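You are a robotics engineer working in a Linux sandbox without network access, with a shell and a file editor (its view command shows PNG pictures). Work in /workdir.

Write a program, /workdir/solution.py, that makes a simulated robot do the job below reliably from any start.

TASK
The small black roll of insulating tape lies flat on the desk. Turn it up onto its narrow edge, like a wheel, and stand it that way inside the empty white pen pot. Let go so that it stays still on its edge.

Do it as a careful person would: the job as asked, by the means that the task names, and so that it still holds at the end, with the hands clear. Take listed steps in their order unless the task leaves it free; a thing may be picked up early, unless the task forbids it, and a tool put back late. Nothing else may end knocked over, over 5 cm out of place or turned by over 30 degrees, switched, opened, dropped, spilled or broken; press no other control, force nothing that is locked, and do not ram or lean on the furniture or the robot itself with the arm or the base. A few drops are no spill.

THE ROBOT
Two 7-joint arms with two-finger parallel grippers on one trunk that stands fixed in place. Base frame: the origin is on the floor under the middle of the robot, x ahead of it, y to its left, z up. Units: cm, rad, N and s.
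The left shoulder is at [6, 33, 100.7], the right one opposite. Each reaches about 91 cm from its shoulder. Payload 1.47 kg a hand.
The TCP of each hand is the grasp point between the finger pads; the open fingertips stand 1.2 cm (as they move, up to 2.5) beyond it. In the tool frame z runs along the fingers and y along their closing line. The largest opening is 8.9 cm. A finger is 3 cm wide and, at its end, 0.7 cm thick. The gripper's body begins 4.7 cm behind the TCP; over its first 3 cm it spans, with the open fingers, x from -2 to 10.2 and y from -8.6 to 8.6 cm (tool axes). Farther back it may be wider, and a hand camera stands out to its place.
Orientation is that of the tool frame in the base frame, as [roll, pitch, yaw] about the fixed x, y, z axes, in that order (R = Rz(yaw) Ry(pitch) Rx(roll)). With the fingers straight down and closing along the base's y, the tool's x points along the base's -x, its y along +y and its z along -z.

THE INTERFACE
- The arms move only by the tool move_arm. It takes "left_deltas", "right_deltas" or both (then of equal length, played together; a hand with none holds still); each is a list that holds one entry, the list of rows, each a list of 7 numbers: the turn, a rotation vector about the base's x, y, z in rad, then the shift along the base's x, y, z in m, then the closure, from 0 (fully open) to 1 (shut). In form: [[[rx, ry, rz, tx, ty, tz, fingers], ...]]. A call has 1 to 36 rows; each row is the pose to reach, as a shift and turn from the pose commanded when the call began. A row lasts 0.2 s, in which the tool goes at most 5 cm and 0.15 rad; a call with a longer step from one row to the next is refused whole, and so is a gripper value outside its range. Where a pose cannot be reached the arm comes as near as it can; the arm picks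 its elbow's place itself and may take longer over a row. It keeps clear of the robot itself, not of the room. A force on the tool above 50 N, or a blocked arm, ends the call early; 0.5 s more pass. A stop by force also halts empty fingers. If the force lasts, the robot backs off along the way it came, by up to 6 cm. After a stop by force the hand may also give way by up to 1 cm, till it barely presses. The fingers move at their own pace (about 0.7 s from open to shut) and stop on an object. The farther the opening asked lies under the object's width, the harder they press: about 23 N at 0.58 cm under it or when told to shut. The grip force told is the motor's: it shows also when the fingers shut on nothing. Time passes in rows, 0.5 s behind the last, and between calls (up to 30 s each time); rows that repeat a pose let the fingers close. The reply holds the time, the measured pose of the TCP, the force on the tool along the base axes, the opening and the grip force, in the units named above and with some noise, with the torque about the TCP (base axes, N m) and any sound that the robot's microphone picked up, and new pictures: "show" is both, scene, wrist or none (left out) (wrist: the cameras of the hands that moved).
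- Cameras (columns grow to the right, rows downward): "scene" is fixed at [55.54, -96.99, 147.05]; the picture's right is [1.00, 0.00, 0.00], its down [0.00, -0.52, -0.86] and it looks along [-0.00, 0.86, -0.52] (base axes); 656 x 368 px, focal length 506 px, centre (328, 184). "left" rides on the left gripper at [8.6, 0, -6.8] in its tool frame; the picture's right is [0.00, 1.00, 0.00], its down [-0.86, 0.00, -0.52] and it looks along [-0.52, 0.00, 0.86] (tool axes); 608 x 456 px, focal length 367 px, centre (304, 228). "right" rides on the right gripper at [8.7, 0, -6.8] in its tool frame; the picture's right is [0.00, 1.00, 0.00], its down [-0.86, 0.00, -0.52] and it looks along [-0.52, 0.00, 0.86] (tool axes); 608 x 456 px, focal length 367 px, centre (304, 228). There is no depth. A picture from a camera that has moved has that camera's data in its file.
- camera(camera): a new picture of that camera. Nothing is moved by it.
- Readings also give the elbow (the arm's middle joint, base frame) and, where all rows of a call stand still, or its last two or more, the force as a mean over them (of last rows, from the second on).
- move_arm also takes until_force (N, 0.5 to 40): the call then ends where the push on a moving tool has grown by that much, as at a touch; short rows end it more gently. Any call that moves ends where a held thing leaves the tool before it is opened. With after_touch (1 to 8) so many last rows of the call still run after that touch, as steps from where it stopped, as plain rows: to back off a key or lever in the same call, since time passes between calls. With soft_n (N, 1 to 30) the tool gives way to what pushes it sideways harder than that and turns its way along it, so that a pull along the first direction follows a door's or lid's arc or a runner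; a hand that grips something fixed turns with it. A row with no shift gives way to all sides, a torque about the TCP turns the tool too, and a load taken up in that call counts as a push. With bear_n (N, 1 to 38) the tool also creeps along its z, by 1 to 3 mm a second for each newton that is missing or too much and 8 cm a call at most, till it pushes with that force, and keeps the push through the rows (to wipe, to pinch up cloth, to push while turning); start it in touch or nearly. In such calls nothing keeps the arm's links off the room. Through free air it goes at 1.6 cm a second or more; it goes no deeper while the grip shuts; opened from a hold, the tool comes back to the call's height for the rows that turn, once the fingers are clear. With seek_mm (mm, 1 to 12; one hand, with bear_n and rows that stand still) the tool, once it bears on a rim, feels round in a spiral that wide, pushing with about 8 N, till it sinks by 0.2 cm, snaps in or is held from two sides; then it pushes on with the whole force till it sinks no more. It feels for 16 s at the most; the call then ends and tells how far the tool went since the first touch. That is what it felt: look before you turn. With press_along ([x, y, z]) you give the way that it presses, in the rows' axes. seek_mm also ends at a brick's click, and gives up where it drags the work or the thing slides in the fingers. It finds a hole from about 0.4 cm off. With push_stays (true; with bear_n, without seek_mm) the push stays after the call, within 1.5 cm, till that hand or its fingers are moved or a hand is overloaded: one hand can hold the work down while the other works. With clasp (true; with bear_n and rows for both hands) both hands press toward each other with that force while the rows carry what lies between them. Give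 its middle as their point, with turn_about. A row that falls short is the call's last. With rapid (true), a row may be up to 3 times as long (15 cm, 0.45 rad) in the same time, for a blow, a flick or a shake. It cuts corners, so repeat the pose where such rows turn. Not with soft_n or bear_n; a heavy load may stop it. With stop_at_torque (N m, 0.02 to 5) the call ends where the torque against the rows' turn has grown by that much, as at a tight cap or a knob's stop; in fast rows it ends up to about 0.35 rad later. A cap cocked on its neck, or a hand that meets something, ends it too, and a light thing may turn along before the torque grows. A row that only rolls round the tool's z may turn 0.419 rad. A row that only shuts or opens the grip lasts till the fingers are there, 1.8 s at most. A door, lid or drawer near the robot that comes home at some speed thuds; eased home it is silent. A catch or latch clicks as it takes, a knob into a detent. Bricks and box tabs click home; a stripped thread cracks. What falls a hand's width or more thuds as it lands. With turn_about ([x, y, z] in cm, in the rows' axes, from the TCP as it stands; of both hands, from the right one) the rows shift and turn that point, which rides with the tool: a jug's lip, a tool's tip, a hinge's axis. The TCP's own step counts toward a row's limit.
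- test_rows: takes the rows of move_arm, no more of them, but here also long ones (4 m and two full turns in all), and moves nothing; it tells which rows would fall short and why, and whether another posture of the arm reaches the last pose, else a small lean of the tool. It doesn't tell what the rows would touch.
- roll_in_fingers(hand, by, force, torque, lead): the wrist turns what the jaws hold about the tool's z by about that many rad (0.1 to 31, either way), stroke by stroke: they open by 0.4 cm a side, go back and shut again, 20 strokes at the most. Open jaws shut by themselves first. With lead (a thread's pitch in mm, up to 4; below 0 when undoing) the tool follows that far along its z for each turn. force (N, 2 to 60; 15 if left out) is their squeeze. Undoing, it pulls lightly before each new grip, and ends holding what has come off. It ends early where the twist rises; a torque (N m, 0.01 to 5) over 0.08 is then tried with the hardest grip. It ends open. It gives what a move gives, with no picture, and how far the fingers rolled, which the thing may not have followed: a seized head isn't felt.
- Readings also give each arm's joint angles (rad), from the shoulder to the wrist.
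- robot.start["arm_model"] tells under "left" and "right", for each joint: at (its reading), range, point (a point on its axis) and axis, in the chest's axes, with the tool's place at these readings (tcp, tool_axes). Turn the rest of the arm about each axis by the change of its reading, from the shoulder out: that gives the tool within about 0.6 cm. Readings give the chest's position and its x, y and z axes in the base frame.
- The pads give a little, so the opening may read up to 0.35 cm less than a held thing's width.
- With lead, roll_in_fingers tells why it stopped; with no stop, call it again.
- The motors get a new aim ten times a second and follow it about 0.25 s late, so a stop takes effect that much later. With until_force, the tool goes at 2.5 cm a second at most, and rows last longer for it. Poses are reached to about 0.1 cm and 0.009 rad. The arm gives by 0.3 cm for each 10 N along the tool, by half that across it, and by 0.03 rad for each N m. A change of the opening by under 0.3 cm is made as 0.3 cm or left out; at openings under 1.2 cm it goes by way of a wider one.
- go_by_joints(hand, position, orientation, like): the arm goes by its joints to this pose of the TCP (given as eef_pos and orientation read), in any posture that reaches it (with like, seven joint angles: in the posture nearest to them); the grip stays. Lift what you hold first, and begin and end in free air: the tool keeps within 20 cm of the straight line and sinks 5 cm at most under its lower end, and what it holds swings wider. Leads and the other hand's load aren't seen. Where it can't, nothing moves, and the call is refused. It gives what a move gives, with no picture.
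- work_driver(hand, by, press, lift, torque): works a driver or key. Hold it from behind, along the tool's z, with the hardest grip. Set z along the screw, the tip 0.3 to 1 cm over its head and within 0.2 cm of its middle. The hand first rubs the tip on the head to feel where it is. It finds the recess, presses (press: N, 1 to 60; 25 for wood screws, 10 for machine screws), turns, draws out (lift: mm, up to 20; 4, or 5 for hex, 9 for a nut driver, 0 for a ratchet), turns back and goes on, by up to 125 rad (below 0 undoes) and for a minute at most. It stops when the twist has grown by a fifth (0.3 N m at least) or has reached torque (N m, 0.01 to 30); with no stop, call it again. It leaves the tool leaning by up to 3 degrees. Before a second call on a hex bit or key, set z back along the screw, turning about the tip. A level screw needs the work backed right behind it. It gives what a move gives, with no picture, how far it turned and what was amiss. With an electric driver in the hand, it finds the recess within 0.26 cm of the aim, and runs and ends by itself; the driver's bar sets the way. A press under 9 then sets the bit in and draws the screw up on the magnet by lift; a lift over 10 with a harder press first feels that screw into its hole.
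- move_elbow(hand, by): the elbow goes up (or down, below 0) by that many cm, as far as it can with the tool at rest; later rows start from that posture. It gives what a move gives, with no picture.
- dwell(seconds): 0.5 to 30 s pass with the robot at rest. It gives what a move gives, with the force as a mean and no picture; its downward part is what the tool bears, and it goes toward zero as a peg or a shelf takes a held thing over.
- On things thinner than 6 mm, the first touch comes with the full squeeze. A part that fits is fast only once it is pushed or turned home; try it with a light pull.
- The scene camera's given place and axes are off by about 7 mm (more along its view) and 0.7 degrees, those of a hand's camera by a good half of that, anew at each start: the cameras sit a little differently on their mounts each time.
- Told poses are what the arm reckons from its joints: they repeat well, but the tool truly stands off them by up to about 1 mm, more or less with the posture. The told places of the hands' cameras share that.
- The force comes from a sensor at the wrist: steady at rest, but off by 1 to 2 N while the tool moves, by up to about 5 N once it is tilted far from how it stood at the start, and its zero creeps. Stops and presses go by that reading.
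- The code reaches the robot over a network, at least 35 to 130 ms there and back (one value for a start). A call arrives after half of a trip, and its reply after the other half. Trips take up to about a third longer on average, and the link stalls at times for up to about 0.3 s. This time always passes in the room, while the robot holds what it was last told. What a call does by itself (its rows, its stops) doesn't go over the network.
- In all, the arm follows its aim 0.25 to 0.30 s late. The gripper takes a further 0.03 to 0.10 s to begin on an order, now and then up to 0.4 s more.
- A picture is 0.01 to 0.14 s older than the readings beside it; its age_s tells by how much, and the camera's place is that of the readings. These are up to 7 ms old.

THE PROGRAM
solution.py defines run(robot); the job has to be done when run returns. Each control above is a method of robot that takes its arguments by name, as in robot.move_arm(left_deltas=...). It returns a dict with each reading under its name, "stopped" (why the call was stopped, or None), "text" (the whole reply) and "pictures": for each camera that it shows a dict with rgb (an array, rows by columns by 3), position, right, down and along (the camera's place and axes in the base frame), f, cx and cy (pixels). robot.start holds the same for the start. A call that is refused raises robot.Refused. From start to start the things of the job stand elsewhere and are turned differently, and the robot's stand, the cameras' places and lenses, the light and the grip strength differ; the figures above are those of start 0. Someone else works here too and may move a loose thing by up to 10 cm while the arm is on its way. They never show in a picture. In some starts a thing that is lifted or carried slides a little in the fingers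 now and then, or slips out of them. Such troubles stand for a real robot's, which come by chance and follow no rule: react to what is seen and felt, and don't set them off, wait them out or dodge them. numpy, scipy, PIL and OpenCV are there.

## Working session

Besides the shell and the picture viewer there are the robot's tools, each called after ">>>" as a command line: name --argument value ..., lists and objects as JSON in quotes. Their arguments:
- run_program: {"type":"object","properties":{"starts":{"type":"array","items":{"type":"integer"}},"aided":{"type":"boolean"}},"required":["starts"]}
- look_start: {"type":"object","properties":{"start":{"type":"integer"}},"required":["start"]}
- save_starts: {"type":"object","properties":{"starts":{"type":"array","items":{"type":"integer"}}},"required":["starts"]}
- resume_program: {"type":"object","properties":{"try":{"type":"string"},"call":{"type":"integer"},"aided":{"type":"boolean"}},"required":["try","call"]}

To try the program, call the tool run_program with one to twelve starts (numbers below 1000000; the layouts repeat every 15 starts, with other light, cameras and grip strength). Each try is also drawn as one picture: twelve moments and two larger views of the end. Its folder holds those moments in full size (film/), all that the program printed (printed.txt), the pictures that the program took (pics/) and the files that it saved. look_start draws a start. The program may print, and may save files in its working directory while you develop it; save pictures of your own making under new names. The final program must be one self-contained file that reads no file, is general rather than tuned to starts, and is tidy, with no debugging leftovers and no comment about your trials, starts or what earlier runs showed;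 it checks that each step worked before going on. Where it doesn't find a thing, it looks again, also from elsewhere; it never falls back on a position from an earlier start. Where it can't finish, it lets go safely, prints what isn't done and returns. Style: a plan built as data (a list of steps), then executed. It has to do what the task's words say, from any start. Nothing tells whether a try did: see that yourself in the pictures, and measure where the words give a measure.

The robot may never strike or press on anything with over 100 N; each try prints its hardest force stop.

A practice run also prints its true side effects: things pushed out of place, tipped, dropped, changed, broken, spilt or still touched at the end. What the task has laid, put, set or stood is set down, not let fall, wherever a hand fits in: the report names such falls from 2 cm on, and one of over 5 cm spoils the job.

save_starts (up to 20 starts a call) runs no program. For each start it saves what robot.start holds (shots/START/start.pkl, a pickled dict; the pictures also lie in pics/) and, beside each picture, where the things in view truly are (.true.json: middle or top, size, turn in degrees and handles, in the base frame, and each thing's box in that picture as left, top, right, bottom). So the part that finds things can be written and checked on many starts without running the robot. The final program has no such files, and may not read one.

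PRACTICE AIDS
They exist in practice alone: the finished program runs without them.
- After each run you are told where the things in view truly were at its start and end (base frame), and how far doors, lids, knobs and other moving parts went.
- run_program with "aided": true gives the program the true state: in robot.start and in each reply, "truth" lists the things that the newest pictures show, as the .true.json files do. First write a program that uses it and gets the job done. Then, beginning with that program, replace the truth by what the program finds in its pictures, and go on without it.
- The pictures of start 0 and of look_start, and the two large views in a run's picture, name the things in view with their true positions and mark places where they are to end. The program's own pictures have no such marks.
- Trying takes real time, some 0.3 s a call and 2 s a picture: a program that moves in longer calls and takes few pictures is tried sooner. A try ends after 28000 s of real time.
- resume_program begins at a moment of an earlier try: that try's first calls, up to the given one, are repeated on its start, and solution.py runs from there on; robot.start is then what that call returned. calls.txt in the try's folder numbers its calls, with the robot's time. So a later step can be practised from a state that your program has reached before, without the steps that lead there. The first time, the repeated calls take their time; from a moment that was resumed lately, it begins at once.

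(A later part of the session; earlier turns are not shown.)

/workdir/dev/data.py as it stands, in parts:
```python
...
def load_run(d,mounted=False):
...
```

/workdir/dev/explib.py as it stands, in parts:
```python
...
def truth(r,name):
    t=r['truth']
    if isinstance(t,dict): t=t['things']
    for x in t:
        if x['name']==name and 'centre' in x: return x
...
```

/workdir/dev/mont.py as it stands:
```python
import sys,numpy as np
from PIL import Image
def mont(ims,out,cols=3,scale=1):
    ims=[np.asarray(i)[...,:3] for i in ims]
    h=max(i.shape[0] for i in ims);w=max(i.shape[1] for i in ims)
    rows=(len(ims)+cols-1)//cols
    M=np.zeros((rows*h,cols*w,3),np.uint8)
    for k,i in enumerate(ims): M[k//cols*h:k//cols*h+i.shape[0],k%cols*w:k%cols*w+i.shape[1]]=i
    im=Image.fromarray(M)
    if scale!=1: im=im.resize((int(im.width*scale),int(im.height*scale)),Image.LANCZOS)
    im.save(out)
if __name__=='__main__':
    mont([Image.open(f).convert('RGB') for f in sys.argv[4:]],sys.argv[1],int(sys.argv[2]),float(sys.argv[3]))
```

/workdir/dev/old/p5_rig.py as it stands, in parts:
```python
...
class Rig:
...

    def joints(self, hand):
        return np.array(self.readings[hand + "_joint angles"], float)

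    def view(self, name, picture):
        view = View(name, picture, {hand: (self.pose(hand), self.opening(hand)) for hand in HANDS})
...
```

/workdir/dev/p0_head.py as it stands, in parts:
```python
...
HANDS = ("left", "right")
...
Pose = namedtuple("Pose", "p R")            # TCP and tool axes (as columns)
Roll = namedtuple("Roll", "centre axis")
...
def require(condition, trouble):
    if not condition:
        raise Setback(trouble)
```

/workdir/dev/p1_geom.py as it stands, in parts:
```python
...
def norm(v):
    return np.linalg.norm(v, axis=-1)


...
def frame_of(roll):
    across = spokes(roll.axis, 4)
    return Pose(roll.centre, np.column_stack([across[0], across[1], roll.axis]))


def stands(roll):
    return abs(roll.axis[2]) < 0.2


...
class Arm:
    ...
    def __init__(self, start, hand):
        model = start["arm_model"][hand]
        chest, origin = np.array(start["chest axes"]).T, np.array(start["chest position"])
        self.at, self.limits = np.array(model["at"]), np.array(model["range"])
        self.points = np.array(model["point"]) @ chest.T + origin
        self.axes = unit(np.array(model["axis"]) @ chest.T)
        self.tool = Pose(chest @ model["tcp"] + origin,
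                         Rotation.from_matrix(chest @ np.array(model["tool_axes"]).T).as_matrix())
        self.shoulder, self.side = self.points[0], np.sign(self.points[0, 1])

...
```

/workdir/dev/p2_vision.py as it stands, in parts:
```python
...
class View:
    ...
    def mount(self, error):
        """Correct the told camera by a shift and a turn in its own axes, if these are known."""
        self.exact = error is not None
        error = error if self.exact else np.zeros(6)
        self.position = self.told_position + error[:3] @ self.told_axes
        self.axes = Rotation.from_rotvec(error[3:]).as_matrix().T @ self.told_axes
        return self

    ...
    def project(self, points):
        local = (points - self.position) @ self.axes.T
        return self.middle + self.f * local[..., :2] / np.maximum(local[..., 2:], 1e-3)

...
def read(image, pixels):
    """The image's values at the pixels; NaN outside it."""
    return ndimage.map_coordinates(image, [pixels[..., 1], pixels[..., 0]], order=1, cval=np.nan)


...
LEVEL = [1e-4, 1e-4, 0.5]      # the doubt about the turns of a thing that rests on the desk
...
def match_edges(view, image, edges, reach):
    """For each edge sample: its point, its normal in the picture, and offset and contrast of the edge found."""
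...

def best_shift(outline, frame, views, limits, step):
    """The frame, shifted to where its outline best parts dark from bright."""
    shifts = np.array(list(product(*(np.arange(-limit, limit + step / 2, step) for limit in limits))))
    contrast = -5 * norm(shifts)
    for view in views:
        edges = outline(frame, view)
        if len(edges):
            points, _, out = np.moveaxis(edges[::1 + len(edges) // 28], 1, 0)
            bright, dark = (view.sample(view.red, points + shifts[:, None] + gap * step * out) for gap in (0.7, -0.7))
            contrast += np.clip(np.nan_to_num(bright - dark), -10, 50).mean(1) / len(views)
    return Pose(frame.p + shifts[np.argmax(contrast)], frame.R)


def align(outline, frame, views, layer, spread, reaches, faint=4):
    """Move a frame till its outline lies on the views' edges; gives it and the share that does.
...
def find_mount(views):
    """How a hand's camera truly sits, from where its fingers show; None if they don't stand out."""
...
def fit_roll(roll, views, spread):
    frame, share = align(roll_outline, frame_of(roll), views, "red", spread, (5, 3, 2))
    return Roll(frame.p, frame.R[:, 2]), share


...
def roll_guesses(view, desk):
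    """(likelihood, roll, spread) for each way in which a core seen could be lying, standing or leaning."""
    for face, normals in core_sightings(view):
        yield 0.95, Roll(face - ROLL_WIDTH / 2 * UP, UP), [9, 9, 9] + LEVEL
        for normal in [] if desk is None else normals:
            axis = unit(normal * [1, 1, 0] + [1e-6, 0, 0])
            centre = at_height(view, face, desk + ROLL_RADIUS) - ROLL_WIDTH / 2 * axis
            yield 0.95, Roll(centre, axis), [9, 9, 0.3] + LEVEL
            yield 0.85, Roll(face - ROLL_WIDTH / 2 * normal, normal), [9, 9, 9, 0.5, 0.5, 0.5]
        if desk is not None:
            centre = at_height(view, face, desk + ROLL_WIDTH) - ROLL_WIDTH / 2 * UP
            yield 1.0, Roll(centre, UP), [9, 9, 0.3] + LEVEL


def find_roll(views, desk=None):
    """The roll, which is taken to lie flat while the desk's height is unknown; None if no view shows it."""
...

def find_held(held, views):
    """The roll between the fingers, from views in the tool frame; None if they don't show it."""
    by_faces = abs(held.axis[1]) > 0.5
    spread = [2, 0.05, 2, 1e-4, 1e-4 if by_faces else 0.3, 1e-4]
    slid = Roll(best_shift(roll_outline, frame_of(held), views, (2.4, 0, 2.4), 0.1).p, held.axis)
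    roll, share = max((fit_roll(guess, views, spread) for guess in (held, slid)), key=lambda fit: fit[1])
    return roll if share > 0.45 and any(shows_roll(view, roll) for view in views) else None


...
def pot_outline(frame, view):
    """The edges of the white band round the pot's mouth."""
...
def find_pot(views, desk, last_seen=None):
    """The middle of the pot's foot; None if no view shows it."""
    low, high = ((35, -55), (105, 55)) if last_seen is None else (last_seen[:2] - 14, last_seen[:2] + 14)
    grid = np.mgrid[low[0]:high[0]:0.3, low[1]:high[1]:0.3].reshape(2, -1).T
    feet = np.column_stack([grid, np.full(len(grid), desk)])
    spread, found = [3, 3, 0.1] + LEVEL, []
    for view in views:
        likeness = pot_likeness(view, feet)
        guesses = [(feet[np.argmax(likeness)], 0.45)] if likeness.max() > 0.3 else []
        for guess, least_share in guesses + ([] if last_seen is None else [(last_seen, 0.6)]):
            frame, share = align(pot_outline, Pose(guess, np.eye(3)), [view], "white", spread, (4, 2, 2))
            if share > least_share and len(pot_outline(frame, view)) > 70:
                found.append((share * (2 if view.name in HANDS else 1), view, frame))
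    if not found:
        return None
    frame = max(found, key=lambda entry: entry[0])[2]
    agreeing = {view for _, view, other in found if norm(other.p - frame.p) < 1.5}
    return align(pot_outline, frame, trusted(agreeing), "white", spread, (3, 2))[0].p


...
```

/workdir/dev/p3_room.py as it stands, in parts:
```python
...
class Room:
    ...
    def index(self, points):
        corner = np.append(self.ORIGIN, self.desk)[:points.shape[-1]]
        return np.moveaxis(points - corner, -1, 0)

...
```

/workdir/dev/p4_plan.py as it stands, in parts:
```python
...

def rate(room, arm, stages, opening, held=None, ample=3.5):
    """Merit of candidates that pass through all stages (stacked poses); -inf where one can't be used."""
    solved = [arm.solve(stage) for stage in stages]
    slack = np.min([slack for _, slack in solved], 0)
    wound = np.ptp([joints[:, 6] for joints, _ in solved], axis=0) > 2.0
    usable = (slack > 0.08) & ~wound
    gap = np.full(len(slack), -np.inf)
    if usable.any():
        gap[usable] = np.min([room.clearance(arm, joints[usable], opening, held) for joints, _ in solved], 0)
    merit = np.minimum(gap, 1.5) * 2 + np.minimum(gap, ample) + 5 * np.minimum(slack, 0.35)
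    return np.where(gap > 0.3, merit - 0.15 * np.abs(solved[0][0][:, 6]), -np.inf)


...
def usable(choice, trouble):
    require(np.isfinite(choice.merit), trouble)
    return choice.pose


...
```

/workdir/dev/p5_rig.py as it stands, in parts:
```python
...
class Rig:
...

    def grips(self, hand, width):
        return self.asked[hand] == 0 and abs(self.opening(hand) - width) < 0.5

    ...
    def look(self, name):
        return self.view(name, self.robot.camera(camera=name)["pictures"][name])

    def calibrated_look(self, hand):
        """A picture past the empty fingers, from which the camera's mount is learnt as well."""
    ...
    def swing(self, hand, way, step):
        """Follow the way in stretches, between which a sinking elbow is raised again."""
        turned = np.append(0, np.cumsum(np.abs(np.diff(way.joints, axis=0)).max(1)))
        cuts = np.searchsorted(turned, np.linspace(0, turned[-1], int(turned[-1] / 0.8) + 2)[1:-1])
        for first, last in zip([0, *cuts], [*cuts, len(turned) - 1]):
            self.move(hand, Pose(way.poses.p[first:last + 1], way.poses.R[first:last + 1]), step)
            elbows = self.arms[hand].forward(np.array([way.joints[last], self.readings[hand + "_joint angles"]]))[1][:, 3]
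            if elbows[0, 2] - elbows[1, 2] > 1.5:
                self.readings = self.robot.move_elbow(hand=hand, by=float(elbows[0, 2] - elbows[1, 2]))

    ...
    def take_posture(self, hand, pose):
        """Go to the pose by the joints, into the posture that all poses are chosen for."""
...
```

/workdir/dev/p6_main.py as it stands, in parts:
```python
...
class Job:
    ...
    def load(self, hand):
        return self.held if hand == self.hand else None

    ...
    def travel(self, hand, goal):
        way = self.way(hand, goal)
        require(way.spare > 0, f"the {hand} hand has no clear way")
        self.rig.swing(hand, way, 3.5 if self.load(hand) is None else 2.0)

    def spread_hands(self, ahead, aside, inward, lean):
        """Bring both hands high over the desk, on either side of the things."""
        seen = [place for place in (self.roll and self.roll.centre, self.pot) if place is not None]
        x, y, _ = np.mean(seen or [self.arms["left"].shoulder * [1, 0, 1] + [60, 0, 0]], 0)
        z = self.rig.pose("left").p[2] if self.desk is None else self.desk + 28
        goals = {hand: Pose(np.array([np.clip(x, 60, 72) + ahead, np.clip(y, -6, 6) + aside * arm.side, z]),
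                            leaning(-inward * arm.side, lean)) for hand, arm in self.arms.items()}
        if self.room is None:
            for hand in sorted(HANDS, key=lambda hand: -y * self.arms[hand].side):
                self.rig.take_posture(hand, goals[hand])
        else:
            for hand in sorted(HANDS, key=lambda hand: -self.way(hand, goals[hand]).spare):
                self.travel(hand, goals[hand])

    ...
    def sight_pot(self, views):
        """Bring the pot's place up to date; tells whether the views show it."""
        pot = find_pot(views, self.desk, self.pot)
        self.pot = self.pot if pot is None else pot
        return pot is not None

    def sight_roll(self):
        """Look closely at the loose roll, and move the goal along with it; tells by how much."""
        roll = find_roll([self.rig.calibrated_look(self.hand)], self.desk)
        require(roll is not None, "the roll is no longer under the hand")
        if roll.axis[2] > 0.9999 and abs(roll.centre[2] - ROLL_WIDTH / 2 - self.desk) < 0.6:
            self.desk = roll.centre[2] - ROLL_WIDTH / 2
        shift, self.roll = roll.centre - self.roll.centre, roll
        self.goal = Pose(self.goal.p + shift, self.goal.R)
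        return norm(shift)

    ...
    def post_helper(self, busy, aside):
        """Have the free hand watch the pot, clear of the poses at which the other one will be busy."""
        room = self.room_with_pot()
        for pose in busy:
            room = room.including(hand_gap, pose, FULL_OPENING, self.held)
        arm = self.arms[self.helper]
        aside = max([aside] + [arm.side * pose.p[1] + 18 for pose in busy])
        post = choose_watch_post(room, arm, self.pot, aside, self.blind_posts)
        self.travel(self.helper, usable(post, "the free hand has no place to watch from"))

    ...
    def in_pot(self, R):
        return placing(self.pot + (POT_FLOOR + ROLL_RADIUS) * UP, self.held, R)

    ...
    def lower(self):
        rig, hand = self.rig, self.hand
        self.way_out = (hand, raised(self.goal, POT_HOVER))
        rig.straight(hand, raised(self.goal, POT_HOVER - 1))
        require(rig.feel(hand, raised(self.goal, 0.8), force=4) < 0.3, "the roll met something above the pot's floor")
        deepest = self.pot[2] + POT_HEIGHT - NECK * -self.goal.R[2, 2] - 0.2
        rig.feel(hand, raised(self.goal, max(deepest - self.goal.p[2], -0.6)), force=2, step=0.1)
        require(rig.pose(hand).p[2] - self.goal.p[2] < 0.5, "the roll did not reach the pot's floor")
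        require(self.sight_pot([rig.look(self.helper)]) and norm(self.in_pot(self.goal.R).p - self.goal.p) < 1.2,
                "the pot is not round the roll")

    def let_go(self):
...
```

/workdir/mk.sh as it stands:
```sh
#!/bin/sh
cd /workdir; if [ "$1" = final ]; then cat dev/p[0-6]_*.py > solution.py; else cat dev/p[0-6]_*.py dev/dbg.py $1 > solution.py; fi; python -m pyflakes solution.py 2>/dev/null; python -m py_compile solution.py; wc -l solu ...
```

View /workdir/v.png

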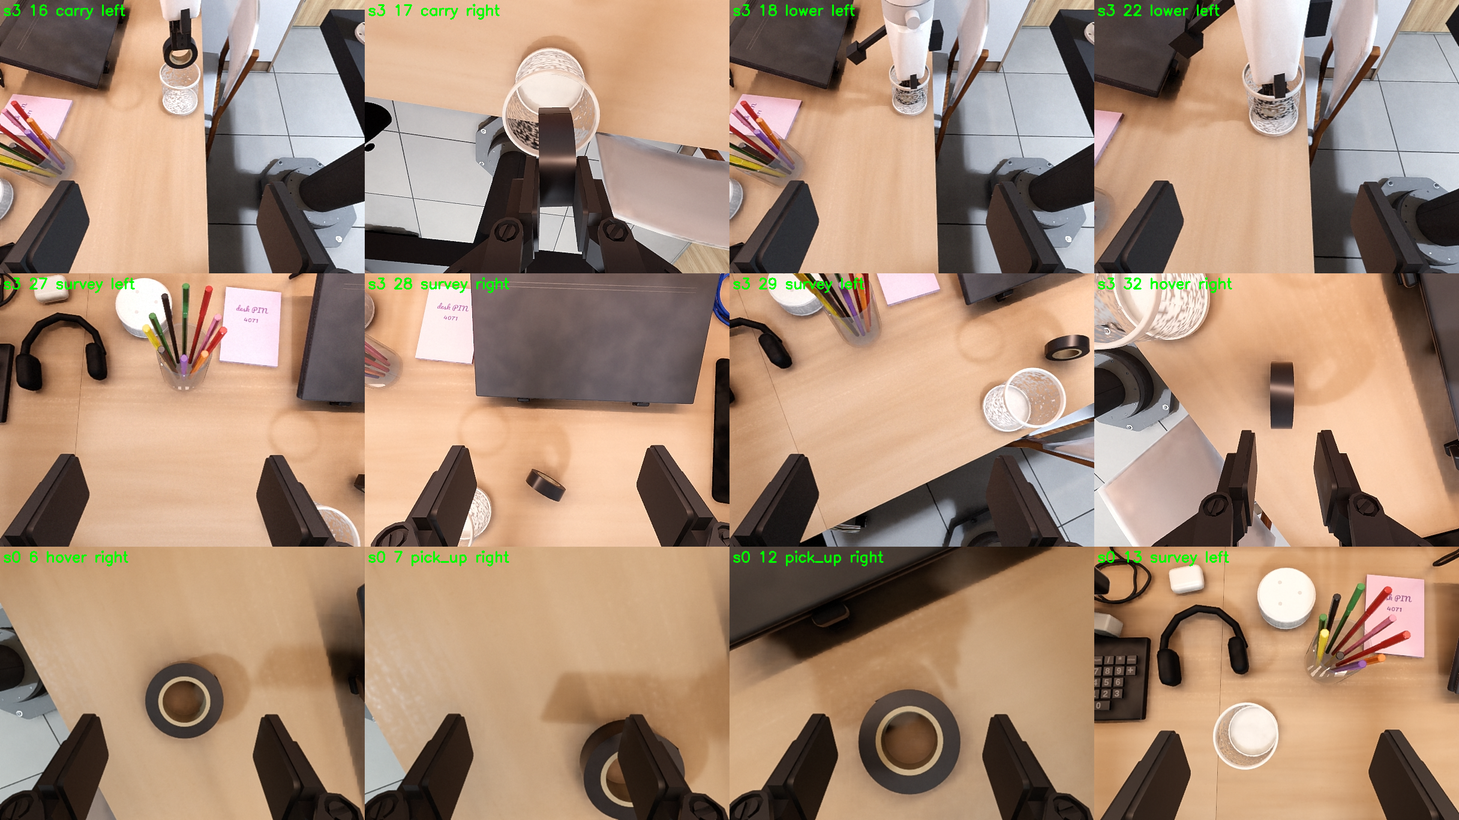

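```bash
cd /workdir/dev; cat > t1.py <<'E'
from data import *
for d in sorted(glob.glob('../runs/008_*')):
    V=load_run(d,True); print(d)
    for v in V[:40]:
        if v.tag in('lower','carry','make_way') and 'pot' in v.truth:
            o=[]
            for off in ([0,0,0],[3,0,0],[0,3,0],[0,-3,0],[0,-6,0],[0,6,0]):
                f,sh=align(pot_outline,Pose(v.truth['pot']+off,np.eye(3)),[v],'white',[3,3,.1]+LEVEL,(4,2,2)); o.append((round(float(sh),2),len(pot_outline(f,v))))
                if not any(off): e=f.p-v.truth['pot']
            print(v.idx,v.tag,v.name,e,o)
        if v.tag=='hover' and v.truth.get('tilt')==90:
            r=find_roll(V[v.idx-5:v.idx-1],76.)
            if r is None: continue
            g=Roll(best_shift(roll_outline,frame_of(r),[v],(2,2,0),.1).p,r.axis); f,sh=fit_roll(g,[v],[9,9,.3]+LEVEL); print(v.idx,f.centre-v.truth['roll'],f.axis,sh)
V=load_run('../runs/006_start3'); m=find_mount([V[4]])
for i in (16,17):
    v=V[i].mount(m); f,sh=align(pot_outline,Pose(v.truth['pot'],np.eye(3)),[v],'white',[3,3,.1]+LEVEL,(4,2,2)); print(sh,f.p-v.truth['pot'],len(pot_outline(f,v)))
E
python t1.py
```

```text
../runs/008_start0
23 make_way right [-0.1   0.03 -0.05] [(0.95, 180), (0.14, 180), (0.16, 180), (0.19, 180), (0.12, 180), (0.09, 180)]
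24 carry left [-0.01 -0.04  0.08] [(0.62, 141), (0.13, 180), (0.0, 152), (0.08, 162), (0.0, 180), (0.08, 127)]
25 carry right [-0.06 -0.02 -0.03] [(0.54, 180), (0.11, 180), (0.13, 178), (0.22, 180), (0.23, 180), (0.1, 148)]
26 lower right [-0.07 -0.05 -0.  ] [(0.68, 62), (0.08, 99), (0.31, 26), (0.25, 118), (0.14, 140), (0.0, 0)]
27 make_way right [-0.04 -0.04 -0.05] [(0.61, 180), (0.09, 180), (0.12, 180), (0.22, 180), (0.21, 180), (0.09, 149)]
28 carry left [ 0.01 -0.05  0.03] [(0.63, 140), (0.13, 180), (0.0, 152), (0.07, 160), (0.0, 180), (0.09, 131)]
29 carry right [-0.05 -0.05 -0.03] [(0.62, 180), (0.14, 180), (0.16, 180), (0.21, 180), (0.18, 180), (0.07, 153)]
30 lower right [-0.05 -0.08 -0.01] [(0.74, 61), (0.09, 98), (0.0, 13), (0.25, 118), (0.16, 140), (0.0, 0)]
31 make_way right [-0.05 -0.05 -0.04] [(0.54, 180), (0.11, 180), (0.09, 180), (0.21, 180), (0.18, 180), (0.12, 153)]
32 carry left [-0.   -0.06  0.05] [(0.47, 140), (0.13, 180), (0.0, 152), (0.06, 161), (0.0, 180), (0.1, 126)]
33 carry right [-0.05 -0.05 -0.04] [(0.54, 180), (0.13, 180), (0.1, 180), (0.21, 180), (0.18, 180), (0.17, 147)]
34 lower right [-0.06 -0.1  -0.  ] [(0.77, 70), (0.11, 91), (0.29, 30), (0.24, 122), (0.14, 146), (0.0, 0)]
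37 [ 0.07  0.1  -0.3 ] [ 0.5   0.86 -0.  ] 1.0
38 [-0.01 -0.02 -0.19] [ 0.5   0.86 -0.  ] 0.9642857142857143
../runs/008_start2
15 make_way right [-0.06 -0.04 -0.03] [(0.65, 180), (0.14, 174), (0.1, 180), (0.24, 180), (0.23, 180), (0.1, 180)]
16 carry left [-0.06 -0.06 -0.04] [(0.6, 178), (0.12, 180), (0.0, 163), (0.11, 180), (0.11, 180), (0.11, 173)]
17 carry right [-0.02 -0.08  0.01] [(0.49, 180), (0.14, 180), (0.23, 146), (0.25, 180), (0.3, 180), (0.24, 135)]
18 lower right [ 0.   -0.09  0.  ] [(0.74, 57), (0.0, 88), (0.0, 17), (0.23, 118), (0.27, 146), (0.0, 0)]
19 make_way right [-0.01 -0.03 -0.  ] [(0.57, 180), (0.11, 180), (0.16, 162), (0.28, 180), (0.25, 180), (0.23, 132)]
20 make_way left [-0.06 -0.06 -0.04] [(0.59, 180), (0.12, 180), (0.05, 170), (0.06, 180), (0.11, 180), (0.09, 173)]
21 make_way scene [ 0.05  0.44 -0.  ] [(0.23, 173), (0.36, 180), (0.19, 180), (0.28, 172), (0.24, 135), (0.13, 180)]
22 carry left [-0.05 -0.06 -0.05] [(0.57, 180), (0.13, 180), (0.07, 170), (0.08, 180), (0.11, 180), (0.09, 175)]
23 carry right [-0.01 -0.03  0.01] [(0.54, 180), (0.15, 180), (0.18, 161), (0.29, 180), (0.24, 180), (0.12, 135)]
24 lower right [ 0.01 -0.02 -0.01] [(0.72, 57), (0.0, 93), (0.0, 25), (0.21, 119), (0.23, 141), (0.0, 1)]
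25 make_way right [ 0.01 -0.06 -0.01] [(0.58, 180), (0.18, 180), (0.18, 156), (0.26, 180), (0.24, 180), (0.3, 129)]
26 carry left [-0.09 -0.06 -0.04] [(0.6, 180), (0.14, 180), (0.06, 170), (0.06, 180), (0.11, 180), (0.1, 173)]
27 carry right [ 0.   -0.05 -0.  ] [(0.59, 180), (0.18, 180), (0.17, 158), (0.27, 180), (0.24, 180), (0.29, 129)]
28 lower right [ 0.01 -0.05  0.01] [(0.8, 60), (0.07, 107), (0.0, 49), (0.3, 123), (0.18, 142), (0.0, 37)]
33 [-0.15 -0.44 -0.33] [ 0.5   0.87 -0.  ] 1.0
34 [-0.13  0.06 -0.26] [ 0.5   0.87 -0.  ] 0.9651162790697675
37 [-0.17 -0.51 -0.39] [0.5  0.87 0.  ] 1.0
38 [-0.14  0.05 -0.27] [0.5  0.87 0.  ] 0.9651162790697675
../runs/008_start3
15 make_way left [-0.18 -0.19  0.  ] [(0.88, 80), (0.0, 41), (0.22, 73), (0.23, 68), (0.0, 28), (0.55, 83)]
16 carry left [-0.16 -0.11  0.07] [(0.57, 180), (0.14, 180), (0.23, 180), (0.21, 151), (0.3, 143), (0.32, 180)]
17 carry right [0.02 0.   0.  ] [(0.58, 171), (0.11, 180), (0.06, 174), (0.11, 158), (0.1, 166), (0.09, 180)]
18 lower left [-0.08 -0.13  0.02] [(0.78, 58), (0.0, 92), (0.25, 118), (0.4, 25), (0.0, 0), (0.34, 146)]
19 make_way left [-0.08  0.01  0.08] [(0.63, 180), (0.12, 180), (0.22, 180), (0.2, 180), (0.3, 140), (0.21, 180)]
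20 carry left [-0.08  0.01  0.08] [(0.62, 180), (0.12, 180), (0.21, 180), (0.21, 180), (0.32, 140), (0.21, 180)]
21 carry right [-0.   -0.01 -0.01] [(0.58, 171), (0.12, 180), (0.06, 170), (0.11, 158), (0.09, 158), (0.08, 180)]
22 lower left [-0.04 -0.04  0.01] [(0.79, 58), (0.0, 99), (0.22, 122), (0.35, 23), (0.0, 2), (0.2, 143)]
23 make_way left [-0.08 -0.01  0.08] [(0.58, 180), (0.12, 180), (0.18, 180), (0.18, 180), (0.3, 140), (0.22, 180)]
24 carry left [-0.08  0.01  0.08] [(0.6, 180), (0.13, 180), (0.22, 180), (0.17, 180), (0.33, 140), (0.21, 180)]
25 carry right [-0.01  0.   -0.02] [(0.59, 172), (0.13, 180), (0.08, 171), (0.0, 158), (0.08, 159), (0.13, 180)]
26 lower left [-0.04 -0.03  0.01] [(0.82, 61), (0.0, 99), (0.24, 121), (0.35, 23), (0.0, 2), (0.21, 143)]
31 [-0.05 -0.62 -0.36] [-0.87  0.5   0.  ] 0.9390243902439024
32 [ 0.02 -0.06 -0.16] [-0.87  0.49  0.  ] 0.9285714285714286
37 [-0.07 -0.57 -0.35] [-0.86  0.5   0.  ] 0.9451219512195121
38 [ 0.06  0.03 -0.11] [-0.87  0.5   0.  ] 0.9642857142857143
0.7457627118644068 [-0.   -0.03 -0.03] 118
0.5818181818181818 [-0.01 -0.05 -0.02] 110
```

```bash
cd /workdir/dev; cat >> data.py <<'E'
def show_fit(v,outline,f,layer,k=3,half=None):
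    E=outline(f,v); P,N,off,con=match_edges(v,getattr(v,layer),E,2); px=v.project(P); c=np.nan_to_num((px.min(0)+px.max(0))/2); half=half or max(np.ptp(px,axis=0))/2+25
    k=200/half; M=np.array([[k,0,200-k*c[0]],[0,k,200-k*c[1]]]); im=cv2.warpAffine(v.rgb.astype('u1'),M,(400,400),flags=cv2.INTER_CUBIC)
    for p,o,cn in zip(px,off,con):
        cv2.circle(im,tuple(int(round(x)) for x in M@np.append(p,1)),1,(0,255,0) if abs(o)<1.2 and cn>7.2 else (255,0,0) if cn>7.2 else (0,0,255),-1)
    return im
E
cat > t2.py <<'E'
from data import *
ims=[]
for d,ix in (('0',(23,25,32,26)),('2',(15,17,16,18)),('3',(19,20,21,22))):
    V=load_run('../runs/008_start'+d,True)
    for i in ix:
        v=V[i]; f,sh=align(pot_outline,Pose(v.truth['pot'],np.eye(3)),[v],'white',[3,3,.1]+LEVEL,(4,2,2)); ims.append(show_fit(v,pot_outline,f,'white'))
mont(ims,'../v.png',4,1)
E
python t2.py
```

```text
(no output)
```

View /workdir/v.png

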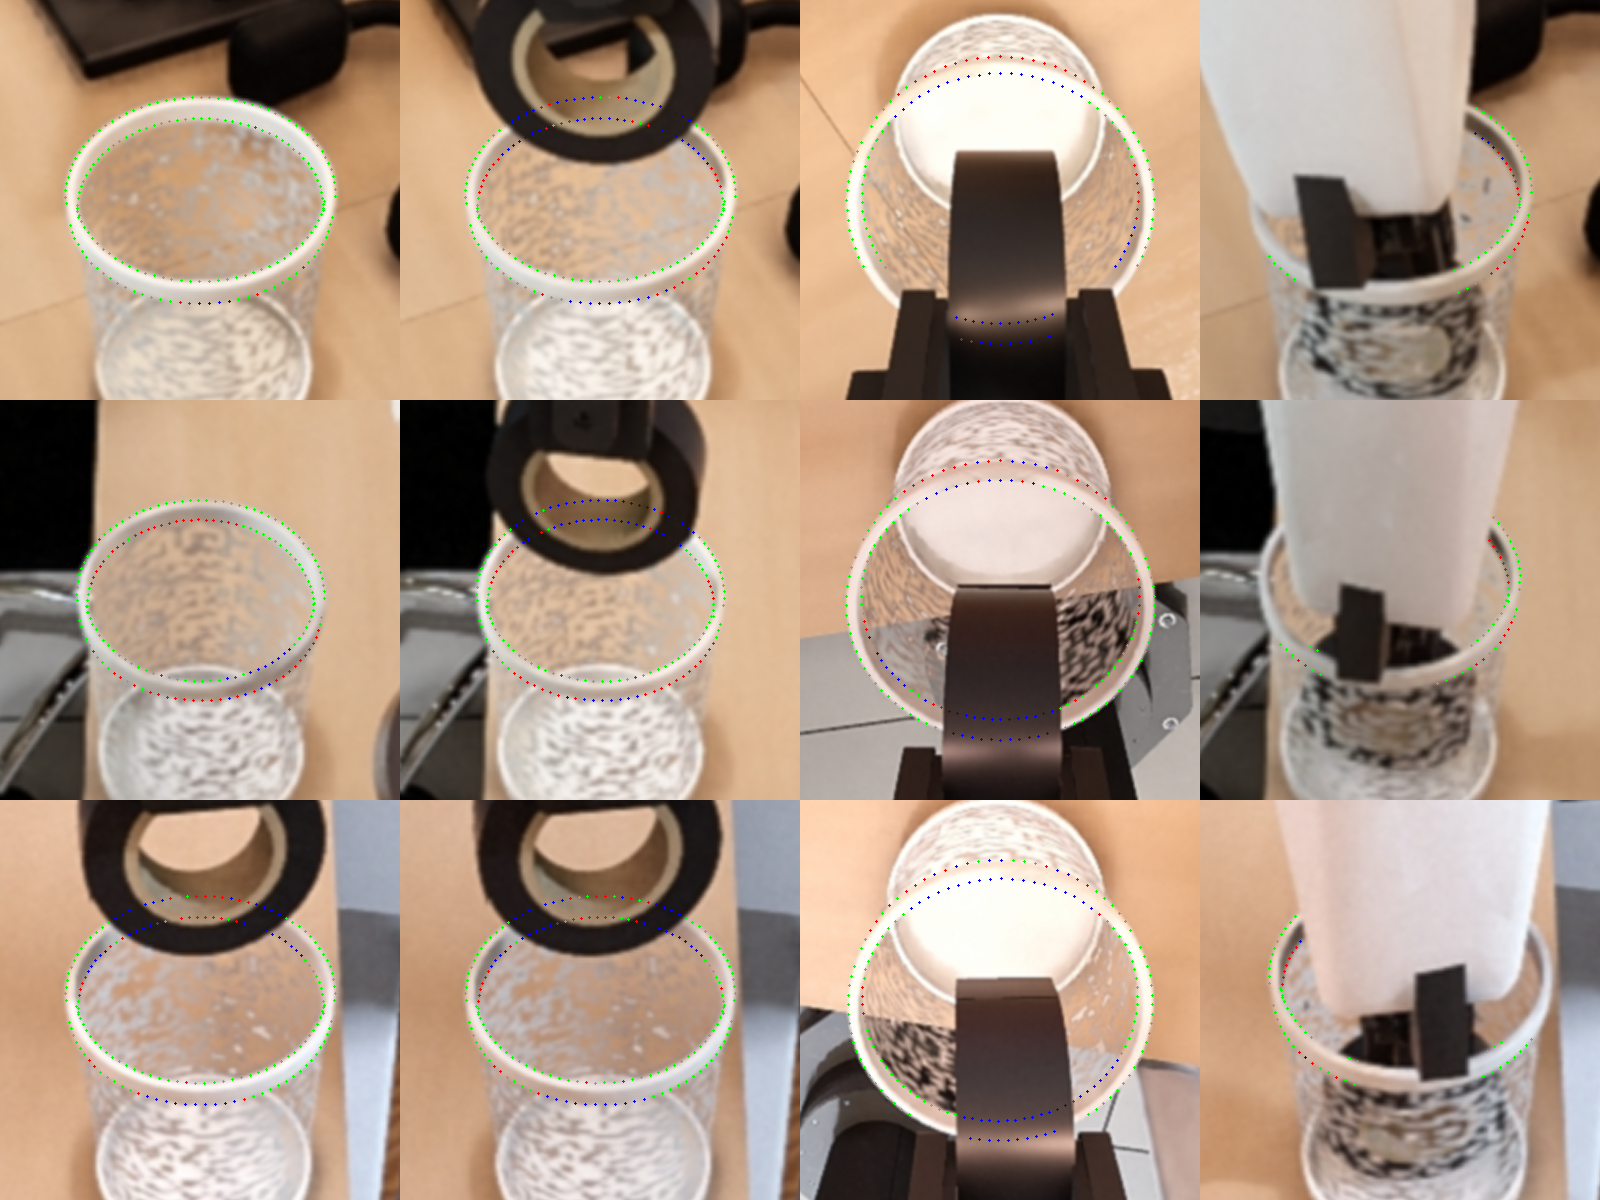

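```bash
cd /workdir/dev; cat > t3.py <<'E'
from data import *
VS=[]
for d in sorted(glob.glob('../runs/008_*')):
    VS+=[v for v in load_run(d,True)[:30] if v.name in HANDS and 'pot' in v.truth]
for d in sorted(glob.glob('../runs/007_*'))+sorted(glob.glob('../runs/006_*')):
    V=load_run(d)
    for h in HANDS:
        m=find_mount([v for v in V if v.name==h and v.tag in('pot','roll','survey','hover','down')])
        VS+=[v.mount(m) for v in V if v.name==h and 'pot' in v.truth]
VS=[v for v in VS if len(pot_outline(Pose(v.truth['pot'],np.eye(3)),v))>50]
print(len(VS))
for k in (0,.5,1,2):
    T=[];F=[];E=[]
    for v in VS:
        v.pale=v.rgb.min(2)-k*np.ptp(v.rgb,axis=2)
        for off in ([0,0,0],[3,0,0],[-3,0,0],[0,3,0],[0,-3,0],[0,-6,0],[0,6,0]):
            f,sh=align(pot_outline,Pose(v.truth['pot']+off,np.eye(3)),[v],'pale',[3,3,.1]+LEVEL,(4,2,2))
            if not any(off): T.append(sh); E.append(norm(f.p-v.truth['pot']))
            elif len(pot_outline(f,v))>45: F.append(sh)
    print(k,'true',np.percentile(T,[0,5,25,50]),'false',np.percentile(F,[50,95,99,100]),'err',np.percentile(E,[50,90,100]))
E
python t3.py
```

```text
96
0 true [0.49 0.57 0.61 0.77] false [0.12 0.29 0.34 0.55] err [0.09 0.15 0.3 ]
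0.5 true [0.48 0.55 0.61 0.77] false [0.13 0.29 0.35 0.5 ] err [0.09 0.15 0.29]
1 true [0.42 0.53 0.62 0.77] false [0.14 0.3  0.37 0.5 ] err [0.09 0.15 0.29]
2 true [0.39 0.52 0.63 0.77] false [0.16 0.32 0.4  0.55] err [0.09 0.15 0.29]
```

```bash
cd /workdir/dev; python - <<'E'
import pickle,numpy as np
s=pickle.load(open('../shots/0/start.pkl','rb')); print(np.round(s['arm_model']['right']['range'],2).tolist())
def sub(f,a,b,n=1):
    s=open(f).read(); assert s.count(a)>=1,(f,a); open(f,'w').write(s.replace(a,b))
sub('p2_vision.py','''        guesses = [(feet[np.argmax(likeness)], 0.45)] if likeness.max() > 0.3 else []
        for guess, least_share in guesses + ([] if last_seen is None else [(last_seen, 0.6)]):
''','''        guesses = [feet[np.argmax(likeness)]] if likeness.max() > 0.3 else []
        for guess in guesses + ([] if last_seen is None else [last_seen]):
''')
sub('p2_vision.py',"if share > least_share and len(pot_outline(frame, view)) > 70:","if share > 0.44 and len(pot_outline(frame, view)) > 45:")
sub('p2_vision.py',"yield 0.95, Roll(centre, axis), [9, 9, 0.3] + LEVEL","yield 0.95, Roll(centre, axis), [9, 9, 0.01] + LEVEL")
sub('p2_vision.py','''def find_held(held, views):''','''def find_edge_on(roll, view):
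    """The standing roll near where it was, by its silhouette alone; None if it isn't there."""
    guess = Roll(best_shift(roll_outline, frame_of(roll), [view], (2, 2, 0), 0.1).p, roll.axis)
    roll, share = fit_roll(guess, [view], [9, 9, 0.005] + LEVEL)
    return roll if share > 0.7 else None


def find_held(held, views):''')
sub('p6_main.py','''        roll = find_roll([self.rig.calibrated_look(self.hand)], self.desk)
''','''        view = self.rig.calibrated_look(self.hand)
        roll = find_edge_on(self.roll, view) if stands(self.roll) else find_roll([view], self.desk)
''')
sub('p6_main.py','''        require(self.sight_pot([rig.look(self.helper)]) and norm(self.in_pot(self.goal.R).p - self.goal.p) < 1.2,
                "the pot is not round the roll")
''','''        pot_seen = any(self.sight_pot([rig.look(camera)]) for camera in (self.helper, hand))
        require(pot_seen and norm(self.in_pot(self.goal.R).p - self.goal.p) < 1.2, "the pot is not round the roll")
''')
sub('p6_main.py','''    def spread_hands(self''','''    def park(self, hand, goal):
        """Travel to a pose in free air, and untwist the arm there if it needs that."""
        self.travel(hand, goal)
        if abs(self.rig.joints(hand)[2]) > 1.5:
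            self.rig.take_posture(hand, goal)

    def spread_hands(self''')
sub('p6_main.py',"                self.travel(hand, goals[hand])","                self.park(hand, goals[hand])")
sub('p6_main.py',"self.travel(self.helper, usable(post,","self.park(self.helper, usable(post,")
sub('p5_rig.py','''    def grips(self''','''    def joints(self, hand):
        return np.array(self.readings[hand + "_joint angles"], float)

    def grips(self''')
sub('p5_rig.py','''way.joints[last], self.readings[hand + "_joint angles"]]''','''way.joints[last], self.joints(hand)]''')
s=open('p4_plan.py').read()
a=s.index('def rate'); b=s.index('def best')
s=s[:a]+s[a:b].replace('usable','in_reach')+s[b:]
open('p4_plan.py','w').write(s)
E
cat > ed.py <<'E'
def sub(f,a,b):
    import glob
    f=glob.glob(f'/workdir/dev/{f}*.py')[0]
    s=open(f).read(); assert s.count(a)>=1,(f,a); open(f,'w').write(s.replace(a,b))
def between(f,a,b,new):
    import glob
    f=glob.glob(f'/workdir/dev/{f}*.py')[0]
    s=open(f).read(); i=s.index(a); j=s.index(b,i+1) if b else len(s); open(f,'w').write(s[:i]+new+s[j:])
E
../mk.sh
```

```text
[[-3.05, 3.05], [-2.02, 2.06], [-3.05, 3.05], [-0.05, 3.16], [-3.05, 3.05], [-1.66, 3.11], [-3.05, 3.05]]
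1357 solution.py
```

>>> run_program --starts '[4,5,7,8]' --aided true

```text
start 4: the program ran to its end; ended at 116 s after 66 calls; force stops 0; side effects: none; picture: runs/009_start4/film.png
truly, at the start (base frame, cm): insulating tape middle [71.8, -6.4, 76.9], turned 118.0 degrees; pen pot top [63.7, 22.3, 76.4], turned 104.0 degrees; pen pot middle [63.7, 22.3, 80.9], turned 104.0 degrees
truly, at the end (base frame, cm): insulating tape middle [63.5, 22.3, 79.4], turned 169.0 degrees; pen pot top [63.7, 22.3, 76.4], turned 104.0 degrees; pen pot middle [63.7, 22.3, 80.9], turned 104.0 degrees; grey laptop lid middle [87.1, -30.6, 83.5], turned to -0.0 degrees (shut 0.0, open 100.0); fineliner pen middle [82.1, 8.2, 84.7], turned 143.0 degrees; fineliner pen middle [83.6, 9.3, 85.0], turned 107.0 degrees; grey laptop middle [88.8, -30.7, 82.7], turned -92.0 degrees; fineliner pen middle [83.5, 3.5, 85.0], turned -109.0 degrees; fineliner pen middle [82.1, 4.7, 84.1], turned -145.0 degrees; fineliner pen middle [81.6, 6.4, 84.4], turned 179.0 degrees; fineliner pen middle [85.4, 9.1, 84.1], turned 71.0 degrees; fineliner pen middle [85.3, 3.6, 84.1], turned -73.0 degrees; laptop stand middle [87.8, -30.6, 80.9], turned -92.0 degrees
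truly, parts that move: keyboard plus key slides from 0 (shut) to 2 (open) mm: -0 at the start, -0 to -0 on the way, -0 at the end; keyboard number pad three key slides from 0 (shut) to 2 (open) mm: -0 at the start, -0 to -0 on the way, -0 at the end; keyboard number pad zero key slides from 0 (shut) to 2 (open) mm: -0 at the start, -0 to -0 on the way, -0 at the end; grey laptop lid turns from 0 (shut) to 100 (open) degrees: -0 at the start, -0 to -0 on the way, -0 at the end; keyboard number pad six key slides from 0 (shut) to 2 (open) mm: -0 at the start, -0 to -0 on the way, -0 at the end; keyboard number pad two key slides from 0 (shut) to 2 (open) mm: -0 at the start, -0 to -0 on the way, -0 at the end; keyboard number pad one key slides from 0 (shut) to 2 (open) mm: -0 at the start, -0 to -0 on the way, -0 at the end; keyboard number pad five key slides from 0 (shut) to 2 (open) mm: -0 at the start, -0 to -0 on the way, -0 at the end
Done: the roll stands on its edge in the pot.

start 5: the program ran to its end; ended at 105 s after 59 calls; force stops 0; side effects: none; picture: runs/009_start5/film.png
truly, at the start (base frame, cm): insulating tape middle [59.2, -11.5, 76.9], turned 84.0 degrees; pen pot top [69.3, 14.6, 76.4], turned -3.0 degrees; pen pot middle [69.3, 14.6, 80.9], turned -3.0 degrees
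truly, at the end (base frame, cm): insulating tape middle [69.7, 14.6, 79.5], turned 30.0 degrees; pen pot top [69.3, 14.6, 76.4], turned -3.0 degrees; pen pot middle [69.3, 14.6, 80.9], turned -3.0 degrees; grey laptop lid middle [87.1, -25.6, 83.5], turned to -0.0 degrees (shut 0.0, open 100.0); fineliner pen middle [82.1, 13.2, 84.7], turned 143.0 degrees; fineliner pen middle [83.6, 14.3, 85.0], turned 107.0 degrees; fineliner pen middle [81.6, 11.4, 84.4], turned 179.0 degrees; grey laptop middle [88.8, -25.7, 82.7], turned -92.0 degrees; headset middle [88.1, 32.9, 78.1], turned -80.0 degrees; fineliner pen middle [85.4, 14.1, 84.1], turned 71.0 degrees; fineliner pen middle [82.1, 9.7, 84.1], turned -145.0 degrees; fineliner pen middle [83.5, 8.5, 85.0], turned -109.0 degrees; fineliner pen middle [86.9, 13.1, 84.4], turned 35.0 degrees; laptop stand middle [87.8, -25.6, 80.9], turned -92.0 degrees; fineliner pen middle [87.5, 11.3, 84.7], turned -1.0 degrees; fineliner pen middle [85.3, 8.6, 84.1], turned -73.0 degrees
truly, parts that move: grey laptop lid turns from 0 (shut) to 100 (open) degrees: -0 at the start, -0 to -0 on the way, -0 at the end; keyboard number pad three key slides from 0 (shut) to 2 (open) mm: -0 at the start, -0 to -0 on the way, -0 at the end; keyboard number pad zero key slides from 0 (shut) to 2 (open) mm: -0 at the start, -0 to -0 on the way, -0 at the end; keyboard number pad two key slides from 0 (shut) to 2 (open) mm: -0 at the start, -0 to -0 on the way, -0 at the end; keyboard number pad six key slides from 0 (shut) to 2 (open) mm: -0 at the start, -0 to -0 on the way, -0 at the end; keyboard plus key slides from 0 (shut) to 2 (open) mm: -0 at the start, -0 to -0 on the way, -0 at the end
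Done: the roll stands on its edge in the pot.

start 7: the program ran to its end; ended at 168 s after 90 calls; force stops 0; side effects: none; picture: runs/009_start7/film.png
truly, at the start (base frame, cm): insulating tape middle [66.1, -0.3, 76.9], turned 174.0 degrees; grey laptop lid middle [87.1, -35.6, 83.5], turned to -0.0 degrees (shut 0.0, open 100.0); pen pot middle [76.7, -10.9, 80.9], turned -166.0 degrees; grey laptop middle [88.8, -35.7, 82.7], turned -92.0 degrees; laptop stand middle [87.8, -35.6, 80.9], turned -92.0 degrees
truly, at the end (base frame, cm): insulating tape middle [76.2, -10.5, 79.5], turned 149.0 degrees; pen pot top [76.6, -10.8, 76.4], turned -166.0 degrees; fineliner pen middle [82.1, 3.2, 84.7], turned 143.0 degrees; grey laptop lid middle [87.1, -35.6, 83.5], turned to -0.0 degrees (shut 0.0, open 100.0); fineliner pen middle [83.6, 4.3, 85.0], turned 107.0 degrees; fineliner pen middle [81.6, 1.4, 84.4], turned 179.0 degrees; grey laptop middle [88.8, -35.7, 82.7], turned -92.0 degrees; fineliner pen middle [85.4, 4.1, 84.1], turned 71.0 degrees; fineliner pen middle [82.1, -0.2, 84.1], turned -145.0 degrees; pen pot middle [76.6, -10.8, 80.9], turned -166.0 degrees; keyboard number pad three key middle [79.0, 36.3, 77.8], slid to -0.0 (shut 0.0, open 0.2); headset middle [88.1, 23.0, 78.1], turned -80.0 degrees; keyboard number pad zero key middle [77.1, 39.2, 77.8], slid to -0.0 (shut 0.0, open 0.2); fineliner pen middle [83.5, -1.4, 85.0], turned -109.0 degrees; fineliner pen middle [86.9, 3.1, 84.4], turned 35.0 degrees; keyboard number pad two key middle [79.0, 38.2, 77.8], slid to -0.0 (shut 0.0, open 0.2)
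truly, parts that move: grey laptop lid turns from 0 (shut) to 100 (open) degrees: -0 at the start, -0 to -0 on the way, -0 at the end; keyboard number pad three key slides from 0 (shut) to 2 (open) mm: -0 at the start, -0 to -0 on the way, -0 at the end; keyboard number pad zero key slides from 0 (shut) to 2 (open) mm: -0 at the start, -0 to -0 on the way, -0 at the end; keyboard number pad two key slides from 0 (shut) to 2 (open) mm: -0 at the start, -0 to -0 on the way, -0 at the end
Could not lower the roll to the pot's floor: the pot is not round the roll.
Done: the roll stands on its edge in the pot.

start 8: the program ran to its end; ended at 122 s after 69 calls; force stops 0; side effects: none; picture: runs/009_start8/film.png
truly, at the start (base frame, cm): insulating tape middle [71.8, 6.3, 76.9], turned -130.0 degrees; pen pot top [73.3, 18.8, 76.4], turned 148.0 degrees
truly, at the end (base frame, cm): insulating tape middle [73.5, 19.0, 79.5], turned 19.0 degrees; pen pot top [73.3, 18.9, 76.4], turned 148.0 degrees; pen pot middle [73.3, 18.9, 80.9], turned 148.0 degrees; grey laptop lid middle [92.1, -25.6, 83.5], turned to -0.0 degrees (shut 0.0, open 100.0); fineliner pen middle [87.1, 13.2, 84.7], turned 143.0 degrees; fineliner pen middle [88.6, 14.3, 85.0], turned 107.0 degrees; fineliner pen middle [86.6, 11.4, 84.4], turned 179.0 degrees; grey laptop middle [93.8, -25.7, 82.7], turned -92.0 degrees; headset middle [93.1, 32.9, 78.1], turned -80.0 degrees; fineliner pen middle [87.1, 9.7, 84.1], turned -145.0 degrees; fineliner pen middle [90.4, 14.1, 84.1], turned 71.0 degrees; fineliner pen middle [88.5, 8.5, 85.0], turned -109.0 degrees; fineliner pen middle [91.9, 13.1, 84.4], turned 35.0 degrees; laptop stand middle [92.8, -25.6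, 80.9], turned -92.0 degrees; fineliner pen middle [92.5, 11.3, 84.7], turned -1.0 degrees; fineliner pen middle [90.3, 8.6, 84.1], turned -73.0 degrees
truly, parts that move: grey laptop lid turns from 0 (shut) to 100 (open) degrees: -0 at the start, -0 to -0 on the way, -0 at the end; keyboard number pad three key slides from 0 (shut) to 2 (open) mm: -0 at the start, -0 to -0 on the way, -0 at the end; keyboard number pad six key slides from 0 (shut) to 2 (open) mm: -0 at the start, -0 to -0 on the way, -0 at the end; keyboard plus key slides from 0 (shut) to 2 (open) mm: -0 at the start, -0 to -0 on the way, -0 at the end; keyboard minus key slides from 0 (shut) to 2 (open) mm: -0 at the start, -0 to -0 on the way, -0 at the end; keyboard number pad two key slides from 0 (shut) to 2 (open) mm: -0 at the start, -0 to -0 on the way, -0 at the end; keyboard number pad one key slides from 0 (shut) to 2 (open) mm: -0 at the start, -0 to -0 on the way, -0 at the end
Done: the roll stands on its edge in the pot.
```

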